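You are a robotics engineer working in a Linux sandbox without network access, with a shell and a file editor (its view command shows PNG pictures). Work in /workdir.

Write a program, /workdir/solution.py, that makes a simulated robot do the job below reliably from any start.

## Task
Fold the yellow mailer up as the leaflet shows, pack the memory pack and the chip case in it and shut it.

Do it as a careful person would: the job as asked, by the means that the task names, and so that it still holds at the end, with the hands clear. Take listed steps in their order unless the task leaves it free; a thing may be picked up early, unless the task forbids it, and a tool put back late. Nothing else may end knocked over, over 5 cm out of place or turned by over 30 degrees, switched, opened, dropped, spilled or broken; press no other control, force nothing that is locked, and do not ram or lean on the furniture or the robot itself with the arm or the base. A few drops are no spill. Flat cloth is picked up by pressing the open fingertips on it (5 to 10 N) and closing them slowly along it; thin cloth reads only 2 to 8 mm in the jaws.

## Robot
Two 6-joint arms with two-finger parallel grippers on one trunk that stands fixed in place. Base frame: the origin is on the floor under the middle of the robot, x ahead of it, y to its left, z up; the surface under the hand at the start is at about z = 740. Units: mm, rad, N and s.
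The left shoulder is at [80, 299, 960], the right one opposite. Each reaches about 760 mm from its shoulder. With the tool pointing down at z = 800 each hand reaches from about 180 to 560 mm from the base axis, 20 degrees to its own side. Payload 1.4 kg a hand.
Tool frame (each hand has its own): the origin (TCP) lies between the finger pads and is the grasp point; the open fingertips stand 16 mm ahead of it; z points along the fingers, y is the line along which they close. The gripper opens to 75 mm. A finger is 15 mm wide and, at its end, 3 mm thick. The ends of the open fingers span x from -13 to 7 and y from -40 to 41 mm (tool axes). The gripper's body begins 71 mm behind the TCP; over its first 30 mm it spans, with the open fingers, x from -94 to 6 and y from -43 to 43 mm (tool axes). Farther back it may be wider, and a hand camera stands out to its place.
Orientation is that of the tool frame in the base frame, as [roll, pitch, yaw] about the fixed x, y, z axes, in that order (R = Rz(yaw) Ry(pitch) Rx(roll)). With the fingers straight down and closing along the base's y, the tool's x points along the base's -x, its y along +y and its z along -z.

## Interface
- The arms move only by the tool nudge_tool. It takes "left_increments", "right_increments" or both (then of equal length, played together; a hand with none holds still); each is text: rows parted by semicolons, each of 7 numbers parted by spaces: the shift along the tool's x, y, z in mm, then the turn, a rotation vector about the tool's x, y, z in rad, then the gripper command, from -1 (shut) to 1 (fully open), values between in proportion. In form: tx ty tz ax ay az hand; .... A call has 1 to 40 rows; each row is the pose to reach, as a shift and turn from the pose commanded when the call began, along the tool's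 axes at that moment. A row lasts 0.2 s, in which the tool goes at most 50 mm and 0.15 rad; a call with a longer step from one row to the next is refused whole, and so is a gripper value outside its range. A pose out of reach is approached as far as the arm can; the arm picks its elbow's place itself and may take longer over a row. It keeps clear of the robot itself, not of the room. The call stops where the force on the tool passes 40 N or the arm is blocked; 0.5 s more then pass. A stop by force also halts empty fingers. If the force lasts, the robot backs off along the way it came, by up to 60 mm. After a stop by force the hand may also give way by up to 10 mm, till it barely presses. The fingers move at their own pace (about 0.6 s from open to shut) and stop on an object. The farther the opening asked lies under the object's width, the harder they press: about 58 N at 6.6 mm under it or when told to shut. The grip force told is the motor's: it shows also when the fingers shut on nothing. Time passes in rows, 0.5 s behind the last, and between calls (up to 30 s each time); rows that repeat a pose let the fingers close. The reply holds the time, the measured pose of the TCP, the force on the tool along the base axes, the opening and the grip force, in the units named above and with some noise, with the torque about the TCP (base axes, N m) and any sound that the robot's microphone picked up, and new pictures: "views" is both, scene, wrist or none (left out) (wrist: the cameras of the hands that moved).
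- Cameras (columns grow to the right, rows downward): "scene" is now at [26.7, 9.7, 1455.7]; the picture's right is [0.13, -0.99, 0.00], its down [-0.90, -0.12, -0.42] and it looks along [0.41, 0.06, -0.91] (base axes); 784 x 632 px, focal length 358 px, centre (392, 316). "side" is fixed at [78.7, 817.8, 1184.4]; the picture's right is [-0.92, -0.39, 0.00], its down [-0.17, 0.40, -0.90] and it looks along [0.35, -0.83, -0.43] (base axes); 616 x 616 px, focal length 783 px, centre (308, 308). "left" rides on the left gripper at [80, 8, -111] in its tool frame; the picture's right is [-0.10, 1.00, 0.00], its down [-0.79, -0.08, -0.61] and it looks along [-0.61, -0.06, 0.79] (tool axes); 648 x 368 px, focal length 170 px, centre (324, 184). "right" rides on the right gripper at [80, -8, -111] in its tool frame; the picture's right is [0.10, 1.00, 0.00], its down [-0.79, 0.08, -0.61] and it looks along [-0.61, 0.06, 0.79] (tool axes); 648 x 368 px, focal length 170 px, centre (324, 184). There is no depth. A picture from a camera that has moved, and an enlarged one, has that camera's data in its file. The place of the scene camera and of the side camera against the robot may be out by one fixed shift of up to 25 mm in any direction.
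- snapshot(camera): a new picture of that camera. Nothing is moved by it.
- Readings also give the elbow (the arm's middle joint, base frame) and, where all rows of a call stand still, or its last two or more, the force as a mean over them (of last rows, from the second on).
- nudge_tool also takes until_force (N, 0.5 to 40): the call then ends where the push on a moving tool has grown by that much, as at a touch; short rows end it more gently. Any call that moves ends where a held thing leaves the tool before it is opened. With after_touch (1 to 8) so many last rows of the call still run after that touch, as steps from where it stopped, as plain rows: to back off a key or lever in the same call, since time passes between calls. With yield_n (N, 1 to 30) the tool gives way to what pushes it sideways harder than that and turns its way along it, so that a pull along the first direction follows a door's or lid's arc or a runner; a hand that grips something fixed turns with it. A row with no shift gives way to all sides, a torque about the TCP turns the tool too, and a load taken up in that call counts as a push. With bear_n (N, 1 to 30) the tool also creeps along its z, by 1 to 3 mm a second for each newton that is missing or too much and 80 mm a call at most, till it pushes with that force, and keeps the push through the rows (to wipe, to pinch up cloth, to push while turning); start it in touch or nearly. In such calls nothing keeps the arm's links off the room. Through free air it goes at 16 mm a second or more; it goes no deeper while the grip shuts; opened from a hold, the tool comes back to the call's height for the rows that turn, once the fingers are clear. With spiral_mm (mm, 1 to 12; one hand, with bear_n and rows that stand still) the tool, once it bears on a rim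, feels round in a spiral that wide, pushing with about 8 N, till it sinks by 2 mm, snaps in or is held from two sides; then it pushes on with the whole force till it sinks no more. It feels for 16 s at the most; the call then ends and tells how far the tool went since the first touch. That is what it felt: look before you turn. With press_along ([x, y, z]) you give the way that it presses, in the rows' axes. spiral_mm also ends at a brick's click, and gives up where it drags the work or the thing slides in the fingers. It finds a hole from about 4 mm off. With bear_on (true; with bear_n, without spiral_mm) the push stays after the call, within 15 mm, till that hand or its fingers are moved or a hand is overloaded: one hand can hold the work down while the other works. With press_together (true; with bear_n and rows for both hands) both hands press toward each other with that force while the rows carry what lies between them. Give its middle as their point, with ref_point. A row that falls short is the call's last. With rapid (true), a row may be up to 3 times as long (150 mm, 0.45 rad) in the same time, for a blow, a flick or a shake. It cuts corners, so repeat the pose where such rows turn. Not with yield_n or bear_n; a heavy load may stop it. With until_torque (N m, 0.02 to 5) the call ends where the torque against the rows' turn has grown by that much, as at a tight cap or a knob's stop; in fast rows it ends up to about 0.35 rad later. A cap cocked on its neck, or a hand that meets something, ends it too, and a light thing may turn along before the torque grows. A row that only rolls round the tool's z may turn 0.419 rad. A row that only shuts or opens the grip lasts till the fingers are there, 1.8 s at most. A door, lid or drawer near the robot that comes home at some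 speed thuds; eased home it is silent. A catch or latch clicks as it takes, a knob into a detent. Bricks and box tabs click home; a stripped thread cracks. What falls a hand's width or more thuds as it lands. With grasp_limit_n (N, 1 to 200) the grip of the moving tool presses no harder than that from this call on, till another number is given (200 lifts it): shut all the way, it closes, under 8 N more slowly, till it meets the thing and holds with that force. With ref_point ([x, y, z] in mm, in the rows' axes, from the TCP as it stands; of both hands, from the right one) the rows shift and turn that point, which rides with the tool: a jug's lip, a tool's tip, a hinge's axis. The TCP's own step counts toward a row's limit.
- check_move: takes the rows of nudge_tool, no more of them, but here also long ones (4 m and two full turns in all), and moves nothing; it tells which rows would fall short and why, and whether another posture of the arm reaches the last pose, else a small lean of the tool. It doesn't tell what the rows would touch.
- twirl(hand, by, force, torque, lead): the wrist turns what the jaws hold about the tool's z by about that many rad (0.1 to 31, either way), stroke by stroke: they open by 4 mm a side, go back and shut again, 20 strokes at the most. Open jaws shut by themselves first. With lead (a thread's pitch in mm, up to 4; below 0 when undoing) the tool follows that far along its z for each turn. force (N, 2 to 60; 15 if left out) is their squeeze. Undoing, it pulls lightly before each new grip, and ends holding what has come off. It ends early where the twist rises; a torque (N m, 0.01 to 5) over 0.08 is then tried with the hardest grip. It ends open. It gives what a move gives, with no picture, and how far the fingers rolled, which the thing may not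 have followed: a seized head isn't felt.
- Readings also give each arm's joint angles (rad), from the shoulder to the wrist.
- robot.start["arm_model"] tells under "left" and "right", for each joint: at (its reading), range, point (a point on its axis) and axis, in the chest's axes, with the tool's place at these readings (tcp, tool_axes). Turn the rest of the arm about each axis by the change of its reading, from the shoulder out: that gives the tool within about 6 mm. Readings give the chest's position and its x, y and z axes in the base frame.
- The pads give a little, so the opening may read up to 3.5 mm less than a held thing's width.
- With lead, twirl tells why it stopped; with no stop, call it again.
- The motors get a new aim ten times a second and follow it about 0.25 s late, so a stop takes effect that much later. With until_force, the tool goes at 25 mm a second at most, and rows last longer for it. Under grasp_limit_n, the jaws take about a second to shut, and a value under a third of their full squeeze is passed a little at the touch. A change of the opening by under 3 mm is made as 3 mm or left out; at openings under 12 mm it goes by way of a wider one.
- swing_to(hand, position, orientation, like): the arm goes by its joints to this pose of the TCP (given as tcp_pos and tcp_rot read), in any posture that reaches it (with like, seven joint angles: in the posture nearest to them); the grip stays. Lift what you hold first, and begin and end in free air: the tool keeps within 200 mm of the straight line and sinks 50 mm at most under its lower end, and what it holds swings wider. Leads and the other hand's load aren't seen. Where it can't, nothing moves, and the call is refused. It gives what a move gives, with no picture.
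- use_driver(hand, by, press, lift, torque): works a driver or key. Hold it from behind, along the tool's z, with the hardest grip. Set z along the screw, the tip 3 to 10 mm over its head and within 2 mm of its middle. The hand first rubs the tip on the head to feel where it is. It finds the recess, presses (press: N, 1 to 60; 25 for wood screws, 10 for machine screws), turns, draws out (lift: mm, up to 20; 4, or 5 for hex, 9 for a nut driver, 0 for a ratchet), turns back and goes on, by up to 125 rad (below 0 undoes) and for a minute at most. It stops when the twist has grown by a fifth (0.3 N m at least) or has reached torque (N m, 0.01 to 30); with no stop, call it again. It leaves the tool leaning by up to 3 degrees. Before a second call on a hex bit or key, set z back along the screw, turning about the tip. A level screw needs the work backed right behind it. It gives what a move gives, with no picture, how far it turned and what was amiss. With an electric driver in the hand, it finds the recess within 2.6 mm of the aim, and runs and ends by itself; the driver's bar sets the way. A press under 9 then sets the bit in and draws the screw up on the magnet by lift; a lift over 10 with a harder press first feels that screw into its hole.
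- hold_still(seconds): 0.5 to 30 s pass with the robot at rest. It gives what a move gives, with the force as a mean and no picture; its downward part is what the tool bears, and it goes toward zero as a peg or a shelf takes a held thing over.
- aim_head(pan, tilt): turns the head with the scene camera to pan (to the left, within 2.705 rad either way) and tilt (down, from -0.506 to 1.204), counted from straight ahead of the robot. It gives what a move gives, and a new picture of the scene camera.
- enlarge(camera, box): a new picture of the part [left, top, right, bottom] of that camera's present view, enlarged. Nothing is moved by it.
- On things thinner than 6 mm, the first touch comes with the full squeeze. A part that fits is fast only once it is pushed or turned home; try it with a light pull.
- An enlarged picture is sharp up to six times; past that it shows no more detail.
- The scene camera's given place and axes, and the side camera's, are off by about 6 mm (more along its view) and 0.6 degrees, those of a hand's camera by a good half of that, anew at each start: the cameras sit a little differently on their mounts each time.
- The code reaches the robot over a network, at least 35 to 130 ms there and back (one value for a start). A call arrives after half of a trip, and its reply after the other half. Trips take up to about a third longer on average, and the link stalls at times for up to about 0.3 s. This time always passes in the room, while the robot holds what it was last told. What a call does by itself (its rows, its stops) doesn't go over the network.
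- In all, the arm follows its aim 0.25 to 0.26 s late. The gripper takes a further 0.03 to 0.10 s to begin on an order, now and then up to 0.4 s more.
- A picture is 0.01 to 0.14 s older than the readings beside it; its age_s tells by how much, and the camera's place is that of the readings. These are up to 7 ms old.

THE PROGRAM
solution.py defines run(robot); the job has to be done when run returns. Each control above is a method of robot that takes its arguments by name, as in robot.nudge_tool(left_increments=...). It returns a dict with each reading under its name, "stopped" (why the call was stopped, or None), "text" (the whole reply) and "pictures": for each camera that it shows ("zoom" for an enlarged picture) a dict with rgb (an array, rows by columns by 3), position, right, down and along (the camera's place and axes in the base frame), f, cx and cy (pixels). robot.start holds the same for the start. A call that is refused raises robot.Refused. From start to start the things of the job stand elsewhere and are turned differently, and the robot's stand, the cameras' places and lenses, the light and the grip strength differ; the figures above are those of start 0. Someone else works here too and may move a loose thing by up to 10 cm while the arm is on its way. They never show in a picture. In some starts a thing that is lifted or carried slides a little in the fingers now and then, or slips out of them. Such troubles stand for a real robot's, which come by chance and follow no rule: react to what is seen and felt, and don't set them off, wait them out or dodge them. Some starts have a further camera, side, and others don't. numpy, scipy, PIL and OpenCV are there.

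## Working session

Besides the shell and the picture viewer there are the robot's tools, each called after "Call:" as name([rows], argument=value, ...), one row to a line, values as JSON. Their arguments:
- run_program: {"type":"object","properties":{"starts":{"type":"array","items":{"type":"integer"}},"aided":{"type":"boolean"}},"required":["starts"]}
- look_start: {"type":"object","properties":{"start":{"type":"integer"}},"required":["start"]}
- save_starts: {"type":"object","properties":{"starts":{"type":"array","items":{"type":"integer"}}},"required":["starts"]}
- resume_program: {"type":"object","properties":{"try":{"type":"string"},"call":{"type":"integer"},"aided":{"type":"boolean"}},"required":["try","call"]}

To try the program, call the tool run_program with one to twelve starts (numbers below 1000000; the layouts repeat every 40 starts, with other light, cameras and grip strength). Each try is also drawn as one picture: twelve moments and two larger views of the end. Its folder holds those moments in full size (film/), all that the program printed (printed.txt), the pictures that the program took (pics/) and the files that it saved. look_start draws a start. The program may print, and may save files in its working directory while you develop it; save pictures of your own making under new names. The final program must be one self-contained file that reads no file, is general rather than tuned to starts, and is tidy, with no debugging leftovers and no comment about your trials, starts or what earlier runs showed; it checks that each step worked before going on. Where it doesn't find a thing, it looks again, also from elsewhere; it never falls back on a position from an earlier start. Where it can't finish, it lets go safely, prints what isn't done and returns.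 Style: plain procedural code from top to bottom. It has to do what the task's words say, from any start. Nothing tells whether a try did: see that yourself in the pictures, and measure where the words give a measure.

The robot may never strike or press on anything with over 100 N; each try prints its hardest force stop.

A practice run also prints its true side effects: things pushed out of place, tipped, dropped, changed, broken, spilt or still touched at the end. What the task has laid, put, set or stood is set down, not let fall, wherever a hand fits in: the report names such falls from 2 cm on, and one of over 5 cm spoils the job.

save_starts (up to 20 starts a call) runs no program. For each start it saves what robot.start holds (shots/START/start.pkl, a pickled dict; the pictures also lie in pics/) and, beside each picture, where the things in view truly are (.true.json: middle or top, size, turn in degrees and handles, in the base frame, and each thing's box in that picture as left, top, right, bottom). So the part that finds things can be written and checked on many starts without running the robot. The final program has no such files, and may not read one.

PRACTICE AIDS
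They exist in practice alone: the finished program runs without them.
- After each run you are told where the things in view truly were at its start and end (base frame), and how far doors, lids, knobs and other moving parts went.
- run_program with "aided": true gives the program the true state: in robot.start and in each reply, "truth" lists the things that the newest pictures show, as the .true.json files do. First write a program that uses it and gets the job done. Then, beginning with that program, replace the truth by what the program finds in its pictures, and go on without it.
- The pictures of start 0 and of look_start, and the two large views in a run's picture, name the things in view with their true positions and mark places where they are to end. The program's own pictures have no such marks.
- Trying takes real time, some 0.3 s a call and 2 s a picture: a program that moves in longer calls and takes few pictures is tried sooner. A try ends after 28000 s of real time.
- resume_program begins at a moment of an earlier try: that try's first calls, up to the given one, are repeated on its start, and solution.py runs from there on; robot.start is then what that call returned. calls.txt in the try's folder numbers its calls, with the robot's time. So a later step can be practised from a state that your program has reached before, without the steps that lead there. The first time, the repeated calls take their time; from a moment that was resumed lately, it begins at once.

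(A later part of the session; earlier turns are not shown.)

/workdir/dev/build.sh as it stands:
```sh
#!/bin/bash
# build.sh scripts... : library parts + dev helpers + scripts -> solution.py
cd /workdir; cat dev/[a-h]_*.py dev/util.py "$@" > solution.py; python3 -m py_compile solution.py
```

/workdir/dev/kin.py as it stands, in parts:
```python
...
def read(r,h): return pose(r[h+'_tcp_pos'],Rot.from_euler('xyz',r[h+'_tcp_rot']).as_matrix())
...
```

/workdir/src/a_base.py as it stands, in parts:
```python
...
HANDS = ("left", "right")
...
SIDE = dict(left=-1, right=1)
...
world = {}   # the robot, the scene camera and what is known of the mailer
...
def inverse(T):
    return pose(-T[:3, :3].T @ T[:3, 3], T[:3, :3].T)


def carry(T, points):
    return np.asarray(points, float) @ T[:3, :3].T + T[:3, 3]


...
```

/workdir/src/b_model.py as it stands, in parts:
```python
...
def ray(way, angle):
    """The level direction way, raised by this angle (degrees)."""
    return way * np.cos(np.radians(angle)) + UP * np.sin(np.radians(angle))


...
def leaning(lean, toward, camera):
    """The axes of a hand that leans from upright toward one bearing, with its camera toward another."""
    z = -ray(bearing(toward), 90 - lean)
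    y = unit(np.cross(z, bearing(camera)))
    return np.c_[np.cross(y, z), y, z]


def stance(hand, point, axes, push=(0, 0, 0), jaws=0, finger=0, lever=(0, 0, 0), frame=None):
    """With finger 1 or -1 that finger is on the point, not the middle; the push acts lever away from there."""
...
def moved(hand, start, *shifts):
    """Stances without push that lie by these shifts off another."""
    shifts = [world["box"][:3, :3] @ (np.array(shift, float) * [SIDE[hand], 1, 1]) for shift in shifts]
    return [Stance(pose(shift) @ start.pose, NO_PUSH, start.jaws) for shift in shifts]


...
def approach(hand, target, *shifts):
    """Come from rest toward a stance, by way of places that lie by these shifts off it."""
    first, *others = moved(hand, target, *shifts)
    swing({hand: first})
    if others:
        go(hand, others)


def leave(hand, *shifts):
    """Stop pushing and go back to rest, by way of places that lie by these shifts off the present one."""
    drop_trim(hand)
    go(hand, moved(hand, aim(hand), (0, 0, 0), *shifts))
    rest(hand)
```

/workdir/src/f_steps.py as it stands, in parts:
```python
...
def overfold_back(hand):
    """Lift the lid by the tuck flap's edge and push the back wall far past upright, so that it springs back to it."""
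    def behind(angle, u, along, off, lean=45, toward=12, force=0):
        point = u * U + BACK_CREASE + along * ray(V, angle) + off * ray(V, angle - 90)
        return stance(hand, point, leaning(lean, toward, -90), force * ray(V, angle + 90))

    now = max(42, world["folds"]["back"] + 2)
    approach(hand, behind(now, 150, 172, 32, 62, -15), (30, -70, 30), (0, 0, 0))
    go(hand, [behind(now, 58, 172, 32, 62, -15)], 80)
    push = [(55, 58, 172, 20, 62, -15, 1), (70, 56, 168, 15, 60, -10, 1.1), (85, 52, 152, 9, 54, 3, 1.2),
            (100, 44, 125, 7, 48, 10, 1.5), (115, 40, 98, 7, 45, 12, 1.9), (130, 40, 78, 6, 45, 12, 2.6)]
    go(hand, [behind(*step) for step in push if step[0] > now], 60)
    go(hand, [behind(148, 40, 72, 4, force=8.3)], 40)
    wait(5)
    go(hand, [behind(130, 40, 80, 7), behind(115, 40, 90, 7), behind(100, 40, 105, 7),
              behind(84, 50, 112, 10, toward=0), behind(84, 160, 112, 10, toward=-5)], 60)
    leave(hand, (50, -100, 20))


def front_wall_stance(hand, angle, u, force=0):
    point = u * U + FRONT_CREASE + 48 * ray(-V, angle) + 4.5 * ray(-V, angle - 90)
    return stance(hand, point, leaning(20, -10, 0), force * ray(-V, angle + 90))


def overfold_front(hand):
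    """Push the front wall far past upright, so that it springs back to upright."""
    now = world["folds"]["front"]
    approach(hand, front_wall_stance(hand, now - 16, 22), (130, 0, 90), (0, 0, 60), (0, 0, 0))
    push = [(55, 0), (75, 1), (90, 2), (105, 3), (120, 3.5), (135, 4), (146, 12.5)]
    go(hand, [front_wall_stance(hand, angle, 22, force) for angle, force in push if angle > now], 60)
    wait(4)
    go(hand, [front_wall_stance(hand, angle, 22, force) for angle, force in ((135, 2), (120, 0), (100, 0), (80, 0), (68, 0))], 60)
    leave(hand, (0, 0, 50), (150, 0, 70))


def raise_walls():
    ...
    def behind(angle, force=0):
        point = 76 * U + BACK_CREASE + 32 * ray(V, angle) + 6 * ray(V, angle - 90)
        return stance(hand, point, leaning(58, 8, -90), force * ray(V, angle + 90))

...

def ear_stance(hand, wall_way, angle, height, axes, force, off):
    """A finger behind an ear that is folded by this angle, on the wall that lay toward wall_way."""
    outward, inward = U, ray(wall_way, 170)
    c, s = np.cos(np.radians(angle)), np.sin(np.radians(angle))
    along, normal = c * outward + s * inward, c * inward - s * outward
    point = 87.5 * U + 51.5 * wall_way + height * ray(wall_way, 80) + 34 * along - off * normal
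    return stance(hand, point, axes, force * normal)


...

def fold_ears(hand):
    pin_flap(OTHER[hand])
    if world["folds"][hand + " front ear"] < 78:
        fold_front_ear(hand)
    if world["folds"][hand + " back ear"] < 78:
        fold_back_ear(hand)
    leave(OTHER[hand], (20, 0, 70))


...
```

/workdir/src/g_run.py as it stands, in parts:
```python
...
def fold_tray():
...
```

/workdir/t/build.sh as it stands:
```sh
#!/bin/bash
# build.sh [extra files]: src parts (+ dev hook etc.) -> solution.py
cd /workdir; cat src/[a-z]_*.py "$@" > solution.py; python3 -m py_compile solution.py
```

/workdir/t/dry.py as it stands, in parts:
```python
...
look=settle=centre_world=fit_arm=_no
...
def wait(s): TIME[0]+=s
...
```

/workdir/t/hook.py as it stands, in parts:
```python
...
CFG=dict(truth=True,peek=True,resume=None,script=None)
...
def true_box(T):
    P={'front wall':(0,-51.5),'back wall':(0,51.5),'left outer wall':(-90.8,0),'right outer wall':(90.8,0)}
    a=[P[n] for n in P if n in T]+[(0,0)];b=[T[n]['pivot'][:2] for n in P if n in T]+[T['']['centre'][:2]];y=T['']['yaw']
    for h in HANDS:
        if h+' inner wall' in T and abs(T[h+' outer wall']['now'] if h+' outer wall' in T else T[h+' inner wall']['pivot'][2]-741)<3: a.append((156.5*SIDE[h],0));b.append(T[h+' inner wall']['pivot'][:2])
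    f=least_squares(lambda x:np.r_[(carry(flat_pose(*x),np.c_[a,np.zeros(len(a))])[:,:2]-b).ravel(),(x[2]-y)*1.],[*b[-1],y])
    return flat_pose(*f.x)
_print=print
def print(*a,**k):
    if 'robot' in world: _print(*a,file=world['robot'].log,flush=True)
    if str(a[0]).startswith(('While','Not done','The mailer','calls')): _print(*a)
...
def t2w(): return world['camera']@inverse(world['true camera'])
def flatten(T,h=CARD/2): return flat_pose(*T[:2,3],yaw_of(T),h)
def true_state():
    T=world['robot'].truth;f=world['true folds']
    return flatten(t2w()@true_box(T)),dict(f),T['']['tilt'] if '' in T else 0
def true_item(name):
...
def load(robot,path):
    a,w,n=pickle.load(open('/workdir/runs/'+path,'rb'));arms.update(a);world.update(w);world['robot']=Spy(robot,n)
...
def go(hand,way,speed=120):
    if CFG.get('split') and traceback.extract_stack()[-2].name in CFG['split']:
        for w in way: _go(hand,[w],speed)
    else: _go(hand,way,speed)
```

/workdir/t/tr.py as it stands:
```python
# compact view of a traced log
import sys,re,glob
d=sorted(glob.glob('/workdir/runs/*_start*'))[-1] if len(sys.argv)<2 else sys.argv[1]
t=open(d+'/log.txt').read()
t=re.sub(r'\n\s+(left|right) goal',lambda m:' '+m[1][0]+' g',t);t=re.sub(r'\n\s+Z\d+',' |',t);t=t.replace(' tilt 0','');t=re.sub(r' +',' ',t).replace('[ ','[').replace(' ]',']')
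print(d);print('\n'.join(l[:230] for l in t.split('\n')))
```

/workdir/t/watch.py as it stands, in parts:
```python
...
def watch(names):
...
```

```bash
cd /workdir && python3 - <<'EOF'
s=open('src/f_steps.py').read()
def sub(a,b,new):
    global s
    i=s.index(a);j=s.index(b,i);s=s[:i]+new+s[j:]
sub('''            (100, 44, 125, 7, 48, 10, 1.5)''','''    leave(hand, (50, -100, 20))''','''            (100, 44, 125, 7, 48, 10, 1.5), (115, 40, 85, 6, 42, 12, 2.2), (128, 34, 50, 5, 32, 12, 4.2)]
    go(hand, [behind(*step) for step in push if step[0] > now], 60)
    go(hand, [behind(138, 30, 46, 4.5, 24, force=6), behind(150, 30, 46, 4.5, 22, force=16)], 40)
    wait(5)
    go(hand, [behind(138, 30, 48, 5, 24, force=3), behind(125, 36, 60, 7, 35), behind(112, 40, 85, 8), behind(100, 40, 105, 8),
              behind(84, 50, 112, 10, toward=0), behind(84, 160, 112, 10, toward=-5)], 60)
''')
s=s.replace("(135, 4), (146, 12.5)]","(135, 4), (150, 16)]")
sub("def ear_stance","def fold_ears",'''def ear_stance(hand, wall, angle, height, axes, force, off):
    """A finger behind an ear of the front or back wall that is folded by this angle."""
    way, rise = dict(front=-V, back=V)[wall], min(80, world["folds"][wall])
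    c, s = np.cos(np.radians(angle)), np.sin(np.radians(angle))
    along, normal = c * U + s * ray(way, rise + 90), c * ray(way, rise + 90) - s * U
    point = 87.5 * U + 51.5 * way + height * ray(way, rise) + 34 * along - off * normal
    return stance(hand, point, axes, force * normal)


def fold_front_ear(hand):
    def ear(angle, force=0, off=6):
        toward = np.interp(angle, [0, 60, 120], [-28, -12, 0])
        return ear_stance(hand, "front", angle, 18, leaning(46, toward, toward / 2), force, off)

    before = ear(min(0, world["folds"][hand + " front ear"]), off=18)
    approach(hand, before, (30, 0, 70), (0, 0, 15))
    go(hand, moved(hand, before, (0, 0, 5)) + [ear(angle, 1.1) for angle in (*range(0, 151, 15), 160)], 60)
    wait(3)
    go(hand, [ear(angle) for angle in (140, 120, 100, 82)], 80)
    leave(hand, (50, 0, 20), (90, 0, 70))


def fold_back_ear(hand):
    """The first stroke comes from behind the ear, the second from the front of the wall."""
    def first(angle, force=0, off=6):
        return ear_stance(hand, "back", angle, 22, leaning(55, np.interp(angle, [30, 100], [0, -20]), -95), force, off)

    def second(angle, force=0, off=6):
        axes = leaning(np.interp(angle, [110, 160], [46, 38]), np.interp(angle, [110, 160], [-32, -50]), -18)
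        return ear_stance(hand, "back", angle, 22, axes, force, off)

    approach(hand, first(min(0, world["folds"][hand + " back ear"]), off=26), (70, -60, 60), (45, 0, 10), (0, 0, 0))
    go(hand, [first(angle, 1.1) for angle in range(0, 106, 15)], 60)
    go(hand, [first(80), first(50)] + moved(hand, first(50), (45, -10, 10))
       + moved(hand, second(40, off=12), (45, -10, 10), (0, 0, 0)))
    go(hand, [second(angle, 1) for angle in (*range(60, 151, 15), 160)], 60)
    wait(3)
    go(hand, [second(angle) for angle in (140, 120, 100, 82)], 80)
    leave(hand, (50, 0, 20), (90, -20, 70))


''')
open('src/f_steps.py','w').write(s)
s=open('t/hook.py').read()
s=s.replace("    return flatten(t2w()@true_box(T)),dict(f)","""    for h in HANDS:
        t=T.get(h+' wall top')
        if t and h+' outer wall' not in T: f[h+' outer']=float(np.degrees(np.arctan2(t['pivot'][2]-741.4,SIDE[h]*carry(inverse(true_box(T)),t['pivot'])[0]-90.8)))
    return flatten(t2w()@true_box(T)),dict(f)""")
open('t/hook.py','w').write(s)
EOF
python3 t/dry.py "layout(3);get_ready();fold_tray();fill_and_shut()" | grep -v drag
cat > /tmp/c.py <<'EOF'
def _s():
    CFG.update(trace=['overfold_back','overfold_front'],zoom=((0,20,70),170))
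    raise_walls();look();CFG['trace']=False
    fold_tray()
CFG.update(resume='088_start1/ck_145.pkl',script=_s)
EOF
t/build.sh t/hook.py /tmp/c.py
```

```text
  parked memory pack [405. 370.]
  ! roll_wall:323  l clr 41 base 35 j3 2.24 lim 0.82
  ! roll_wall:323  r clr 41 base 35 j3 2.24 lim 0.82
```

Call:
resume_program(try="088_start1", call=145, aided=true)

```text
start 1: the program ran to its end; ended at 648 s after 187 calls; force stops 0; side effects: none; picture: runs/089_start1/film.png
truly, at the start (base frame, mm): yellow mailer middle [452.0, -25.0, 741.0], turned -105.0 degrees; memory pack middle [460.0, 288.0, 748.0], turned -105.0 degrees; yellow mailer inside top [455.0, -26.0, 743.0], turned -105.0 degrees; chip case middle [495.0, -321.0, 748.0], turned -20.0 degrees; yellow mailer left front ear middle [403.0, 102.0, 741.0], turned to -0.0 degrees (shut 90.0, open 0.0); yellow mailer front wall middle [374.0, -4.0, 741.0], turned to 0.0 degrees (shut 90.0, open 0.0); yellow mailer left outer wall middle [483.0, 91.0, 741.0], turned to -0.0 degrees (shut 90.0, open 0.0); yellow mailer left wall top middle [491.0, 123.0, 741.0], turned to -0.0 degrees (shut 90.0, open 0.0); yellow mailer left inner wall middle [499.0, 154.0, 741.0], turned to -0.0 degrees (shut 90.0, open 0.0); yellow mailer right front ear middle [346.0, -111.0, 741.0], turned to -0.0 degrees (shut 90.0, open 0.0); yellow mailer left back ear middle [557.0, 61.0, 741.0], turned to 0.0 degrees (shut 90.0, open 0.0); yellow mailer back wall middle [530.0, -46.0, 741.0], turned to -0.0 degrees (shut 90.0, open 0.0); yellow mailer right outer wall middle [421.0, -142.0, 741.0], turned to -0.0 degrees (shut 90.0, open 0.0); yellow mailer right wall top middle [412.0, -173.0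, 741.0], turned to -0.0 degrees (shut 90.0, open 0.0); yellow mailer right inner wall middle [404.0, -204.0, 741.0], turned to -0.0 degrees (shut 90.0, open 0.0); yellow mailer right back ear middle [500.0, -152.0, 741.0], turned to 0.0 degrees (shut 90.0, open 0.0)
truly, at the end (base frame, mm): yellow mailer middle [382.0, -1.0, 741.0], turned -89.0 degrees; memory pack middle [411.0, 367.0, 748.0], turned 179.0 degrees; yellow mailer inside top [386.0, -1.0, 743.0], turned -89.0 degrees; chip case middle [495.0, -321.0, 748.0], turned -20.0 degrees; yellow mailer left lid wing middle [433.0, 101.0, 851.0], turned to -1.0 degrees (shut 90.0, open 0.0); yellow mailer right lid wing middle [437.0, -101.0, 851.0], turned to 0.3 degrees (shut 90.0, open 0.0); yellow mailer right wall top middle [384.0, -89.0, 800.0], turned to 94.1 degrees (shut 90.0, open 0.0); yellow mailer left wall top middle [380.0, 86.0, 800.0], turned to 93.0 degrees (shut 90.0, open 0.0); yellow mailer right front ear middle [355.0, -90.0, 770.0], turned to 89.4 degrees (shut 90.0, open 0.0)
truly, parts that move: yellow mailer left front ear turns from 90 (shut) to 0 (open) degrees: -0 at the start, -22.3 to 159.5 on the way, 89.4 at the end; yellow mailer front wall turns from 90 (shut) to 0 (open) degrees: 0 at the start, -5.1 to 146.5 on the way, 89.3 at the end; yellow mailer left outer wall turns from 90 (shut) to 0 (open) degrees: -0 at the start, -0.1 to 90.5 on the way, 89.5 at the end; yellow mailer left wall top turns from 90 (shut) to 0 (open) degrees: -0 at the start, -0 to 93.1 on the way, 93 at the end; yellow mailer left inner wall turns from 90 (shut) to 0 (open) degrees: -0 at the start, -0 to 109.1 on the way, 86.3 at the end; yellow mailer right front ear turns from 90 (shut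) to 0 (open) degrees: -0 at the start, -22.3 to 155.5 on the way, 89.4 at the end; yellow mailer left back ear turns from 90 (shut) to 0 (open) degrees: 0 at the start, -39.7 to 160.2 on the way, 89.4 at the end; yellow mailer back wall turns from 90 (shut) to 0 (open) degrees: -0 at the start, -0 to 151.7 on the way, 89.3 at the end
calls 332 clock 647.8 clicks 2
```

```bash
cd /workdir && python3 t/tr.py | cut -c1-200
```

```text
/workdir/runs/089_start1
T146 pin_flap:769 l g [-160. -12. 71.4] is [-159.4 -14.8 70.6] F [-1.2 0. 2.1] gap 0.0
T147 pin_flap:769 l g [-140. -12. 10.4] is [-140.9 -14.1 8.8] F [-1.6 0.5 2.1] gap 0.0
T148 pin_flap:769 l g [-140. -12. 1.4] is [-142.3 -12.8 -0.8] F [-1.5 1.4 22.3] gap 0.0
T149 overfold_back:831 r g [180. 130.7 121.3] is [177. 129.6 115.7] F [-1.5 -6.4 0.4] gap 0.0 | [-0. 0.] -0.0 
T151 overfold_back:831 r g [150. 200.7 91.3] is [147.7 197.4 91.] F [-0.7 -11.9 0.8] gap 0.0 | [-0.1 -0.] -0.1 
T153 overfold_back:832 r g [58. 200.7 91.3] is [55.5 197.7 86.2] F [0.4 4.7 0.3] gap 0.0 | [-0.1 -0.] -0.1 
T155 overfold_back:835 r g [34. 24.7 42.5] is [33.6 12.4 44.6] F [4.6 -4.6 5.1] gap 0.0 | [-0.1 -0.3] -0.1 ba=136 li=3
T157 overfold_back:836 r g [30. 13.9 26.9] is [34.6 0.9 34.6] F [1.2 10.9 13.6] gap 0.0 | [-0.1 -0.3] -0.1 ba=145 li=2 lbe=-15 rbe=-15
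T160 overfold_back:838 r g [160. 73.2 110.3] is [161.5 71.7 109.] F [0. 9. -0.6] gap 0.0 | [0.1 -0.4] -0.1 ba=145 li=2 lbe=-17 rbe=-17
T162 overfold_back:840 r g [210. -26.8 130.3] is [212.6 -28.6 129.2] F [0.9 7.1 -1.7] gap 0.0 | [0.1 -0.4] -0.2 ba=88 li=2 lbe=-17 rbe=-17
T165 overfold_back:840 r g [477.7 -155.6 190.] is [476.2 -154. 191.5] F [1. 1.2 -3.] gap 0.0 | [0.1 -0.3] -0.2 ba=88 lbe=-17 rbe=-17
T167 overfold_front:851 r g [152. -94. 112.8] is [152.5 -91.9 113.9] F [-1.7 6.5 1.2] gap 0.0 | [0.1 -0.4] -0.2 ba=88 lbe=-17 rbe=-17
T169 overfold_front:851 r g [22. -94. 22.8] is [26.4 -98.7 20.8] F [0.5 1.5 3.] gap 0.0 | [0.1 -0.3] -0.1 ba=88 lbe=-17 rbe=-17
T171 overfold_front:853 r g [22. -12.2 27.9] is [29.1 -19.5 24.2] F [3.7 -13.6 16.1] gap 0.0 | [0.4 3.1] 1.0 fr=141 ba=88 lfe=-8 lbe=-17 rfe=-7 rbe=-17
T174 overfold_front:855 r g [22. -73.7 42.8] is [21.9 -73.5 42.6] F [-5.1 5. -1.6] gap 0.0 | [0.4 3.7] 1.3 fr=84 ba=88 lfe=-8 lbe=-17 rfe=-8 rbe=-17
T176 overfold_front:856 r g [172. -73.7 112.8] is [172.1 -74.1 114.] F [-2.7 4.1 -0.1] gap 0.0 | [0.5 3.7] 1.3 fr=84 ba=88 lfe=-8 lbe=-17 rfe=-8 rbe=-17
T179 overfold_front:856 r g [477.7 -155.6 190.] is [477.9 -157. 188.7] F [-4.1 -3.3 -3.3] gap 0.0 | [0.5 3.7] 1.3 fr=84 ba=88 lfe=-8 lbe=-17 rfe=-8 rbe=-17
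T181 raise_walls:865 l g [-160. -12. 71.4] is [-159.1 -10.9 72.5] F [0.4 -1.3 -3.9] gap 0.0
T183 raise_walls:865 l g [-482.2 -141.5 190.] is [-480. -141.8 192.2] F [1.6 0.4 -2.9] gap 0.0
L184 329s [lift the front and the back wall] [382.2 -0.4] -87.9 moved [0.4 3.6] 1.3 fr=84 ba=88 lfe=-8 lbe=-17 rfe=-8 rbe=-17
L209 393s [fold in the right ears] [382.2 -0.6] -87.8 moved [0.2 -0.] 0.1 fr=75 ba=73 lfe=-7 lbe=-17 rfe=89 rbe=89
L234 456s [fold in the left ears] [382.4 -0.4] -88.0 moved [-0.2 0.2] -0.1 fr=74 ba=71 lfe=91 lbe=92 rfe=89 rbe=89
L250 493s [fold in the left ears] [382.2 -0.2] -87.8 moved [-0.2 -0.2] 0.1 fr=84 ba=88 lfe=91 lbe=91 rfe=89 rbe=89
L258 509s [lift the side flaps] [381.7 -1.] -88.0 moved [0.8 -0.6] -0.1 fr=84 ba=88 lfe=91 lbe=91 lo=7 lt=5 rfe=89 rbe=89 ro=5 rt=10
 call 273 ['roll_wall', 'grip'] ['stopped in row 2 (left hand): the held thing left the tool; the commanded pose is now the measured one']
 call 275 ['roll_wall'] ['stopped in row 5 (left hand): the held thing left the tool; the commanded pose is now the measured one']
L285 560s [roll the left side wall] [383.1 -0.1] -88.5 moved [-0.8 1.5] -0.5 fr=84 ba=87 lfe=89 lbe=91 lo=90 lt=77 li=102 rfe=88 rbe=89 ro=5 rt=10
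 call 292 ['fold_tray', 'press_wall'] ['heard: click']
L296 579s [roll the left side wall] [383.1 0.4] -88.5 moved [-0.5 0.] 0.0 fr=88 ba=88 lfe=89 lbe=89 lo=89 lt=93 li=86 rfe=88 rbe=89 ro=5 rt=10
 call 311 ['roll_wall', 'grip'] ['stopped in row 4 (right hand): the held thing left the tool; the commanded pose is now the measured one']
 call 313 ['roll_wall'] ['stopped in row 5 (right hand): the held thing left the tool; the commanded pose is now the measured one']
L323 630s [roll the right side wall] [383. -0.] -88.6 moved [0.4 -0.1] -0.2 fr=89 ba=89 lfe=89 lbe=89 lo=89 lt=93 li=86 rfe=89 rbe=89 ro=90 rt=79 ri=100
 call 328 ['fold_tray', 'press_wall'] ['heard: click']
L332 647s [roll the right side wall] [383. -0.] -88.6 moved [0. 0.] 0.0 fr=89 ba=89 lfe=89 lbe=89 lo=90 lt=93 li=86 rfe=89 rbe=89 ro=89 rt=94 ri=85
calls 332 clock 647.8 clicks 2
```

```bash
cd /workdir && python3 - <<'EOF'
s=open('src/f_steps.py').read()
s=s.replace("(115, 40, 85, 6, 42, 12, 2.2), (128, 34, 50, 5, 32, 12, 4.2)]","(115, 40, 76, 6, 42, 12, 2.2), (128, 34, 43, 5, 32, 12, 3.6)]").replace("behind(138, 30, 46, 4.5, 24, force=6), behind(150, 30, 46,","behind(138, 30, 44, 4.5, 24, force=6), behind(150, 30, 45,")
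s=s.replace("FRONT_CREASE + 48 * ray(-V, angle) + 4.5","FRONT_CREASE + np.interp(angle, [120, 150], [48, 52]) * ray(-V, angle) + 4.5")
open('src/f_steps.py','w').write(s)
EOF
t/build.sh t/hook.py; mkdir -p /tmp/v; python3 - <<'EOF'
import pickle,cv2
for i,f in enumerate(['088_start17/rec_107','088_start36/rec_162','088_start17/rec_196','088_start5/rec_242','088_start5/rec_267','089_start1/rec_296','089_start1/rec_332','083_start7/rec_376','083_start7/rec_447']):
    r=pickle.load(open('/workdir/runs/'+f+'.pkl','rb'));im=cv2.imdecode(r['png'],1);cv2.imwrite('/tmp/v/%d.png'%i,im[...,::-1]);print(im.shape,r['pic']['f'])
EOF
python3 dev/mont.py 3 540 /tmp/v/?.png
```

```text
(632, 784, 3) 1091.2
(632, 784, 3) 1126.4
(632, 784, 3) 1200.2
(632, 784, 3) 1206.1
(632, 784, 3) 1206.1
(632, 784, 3) 1274.9
(632, 784, 3) 1280.9
(632, 784, 3) 1240.1
(632, 784, 3) 1202.5
```

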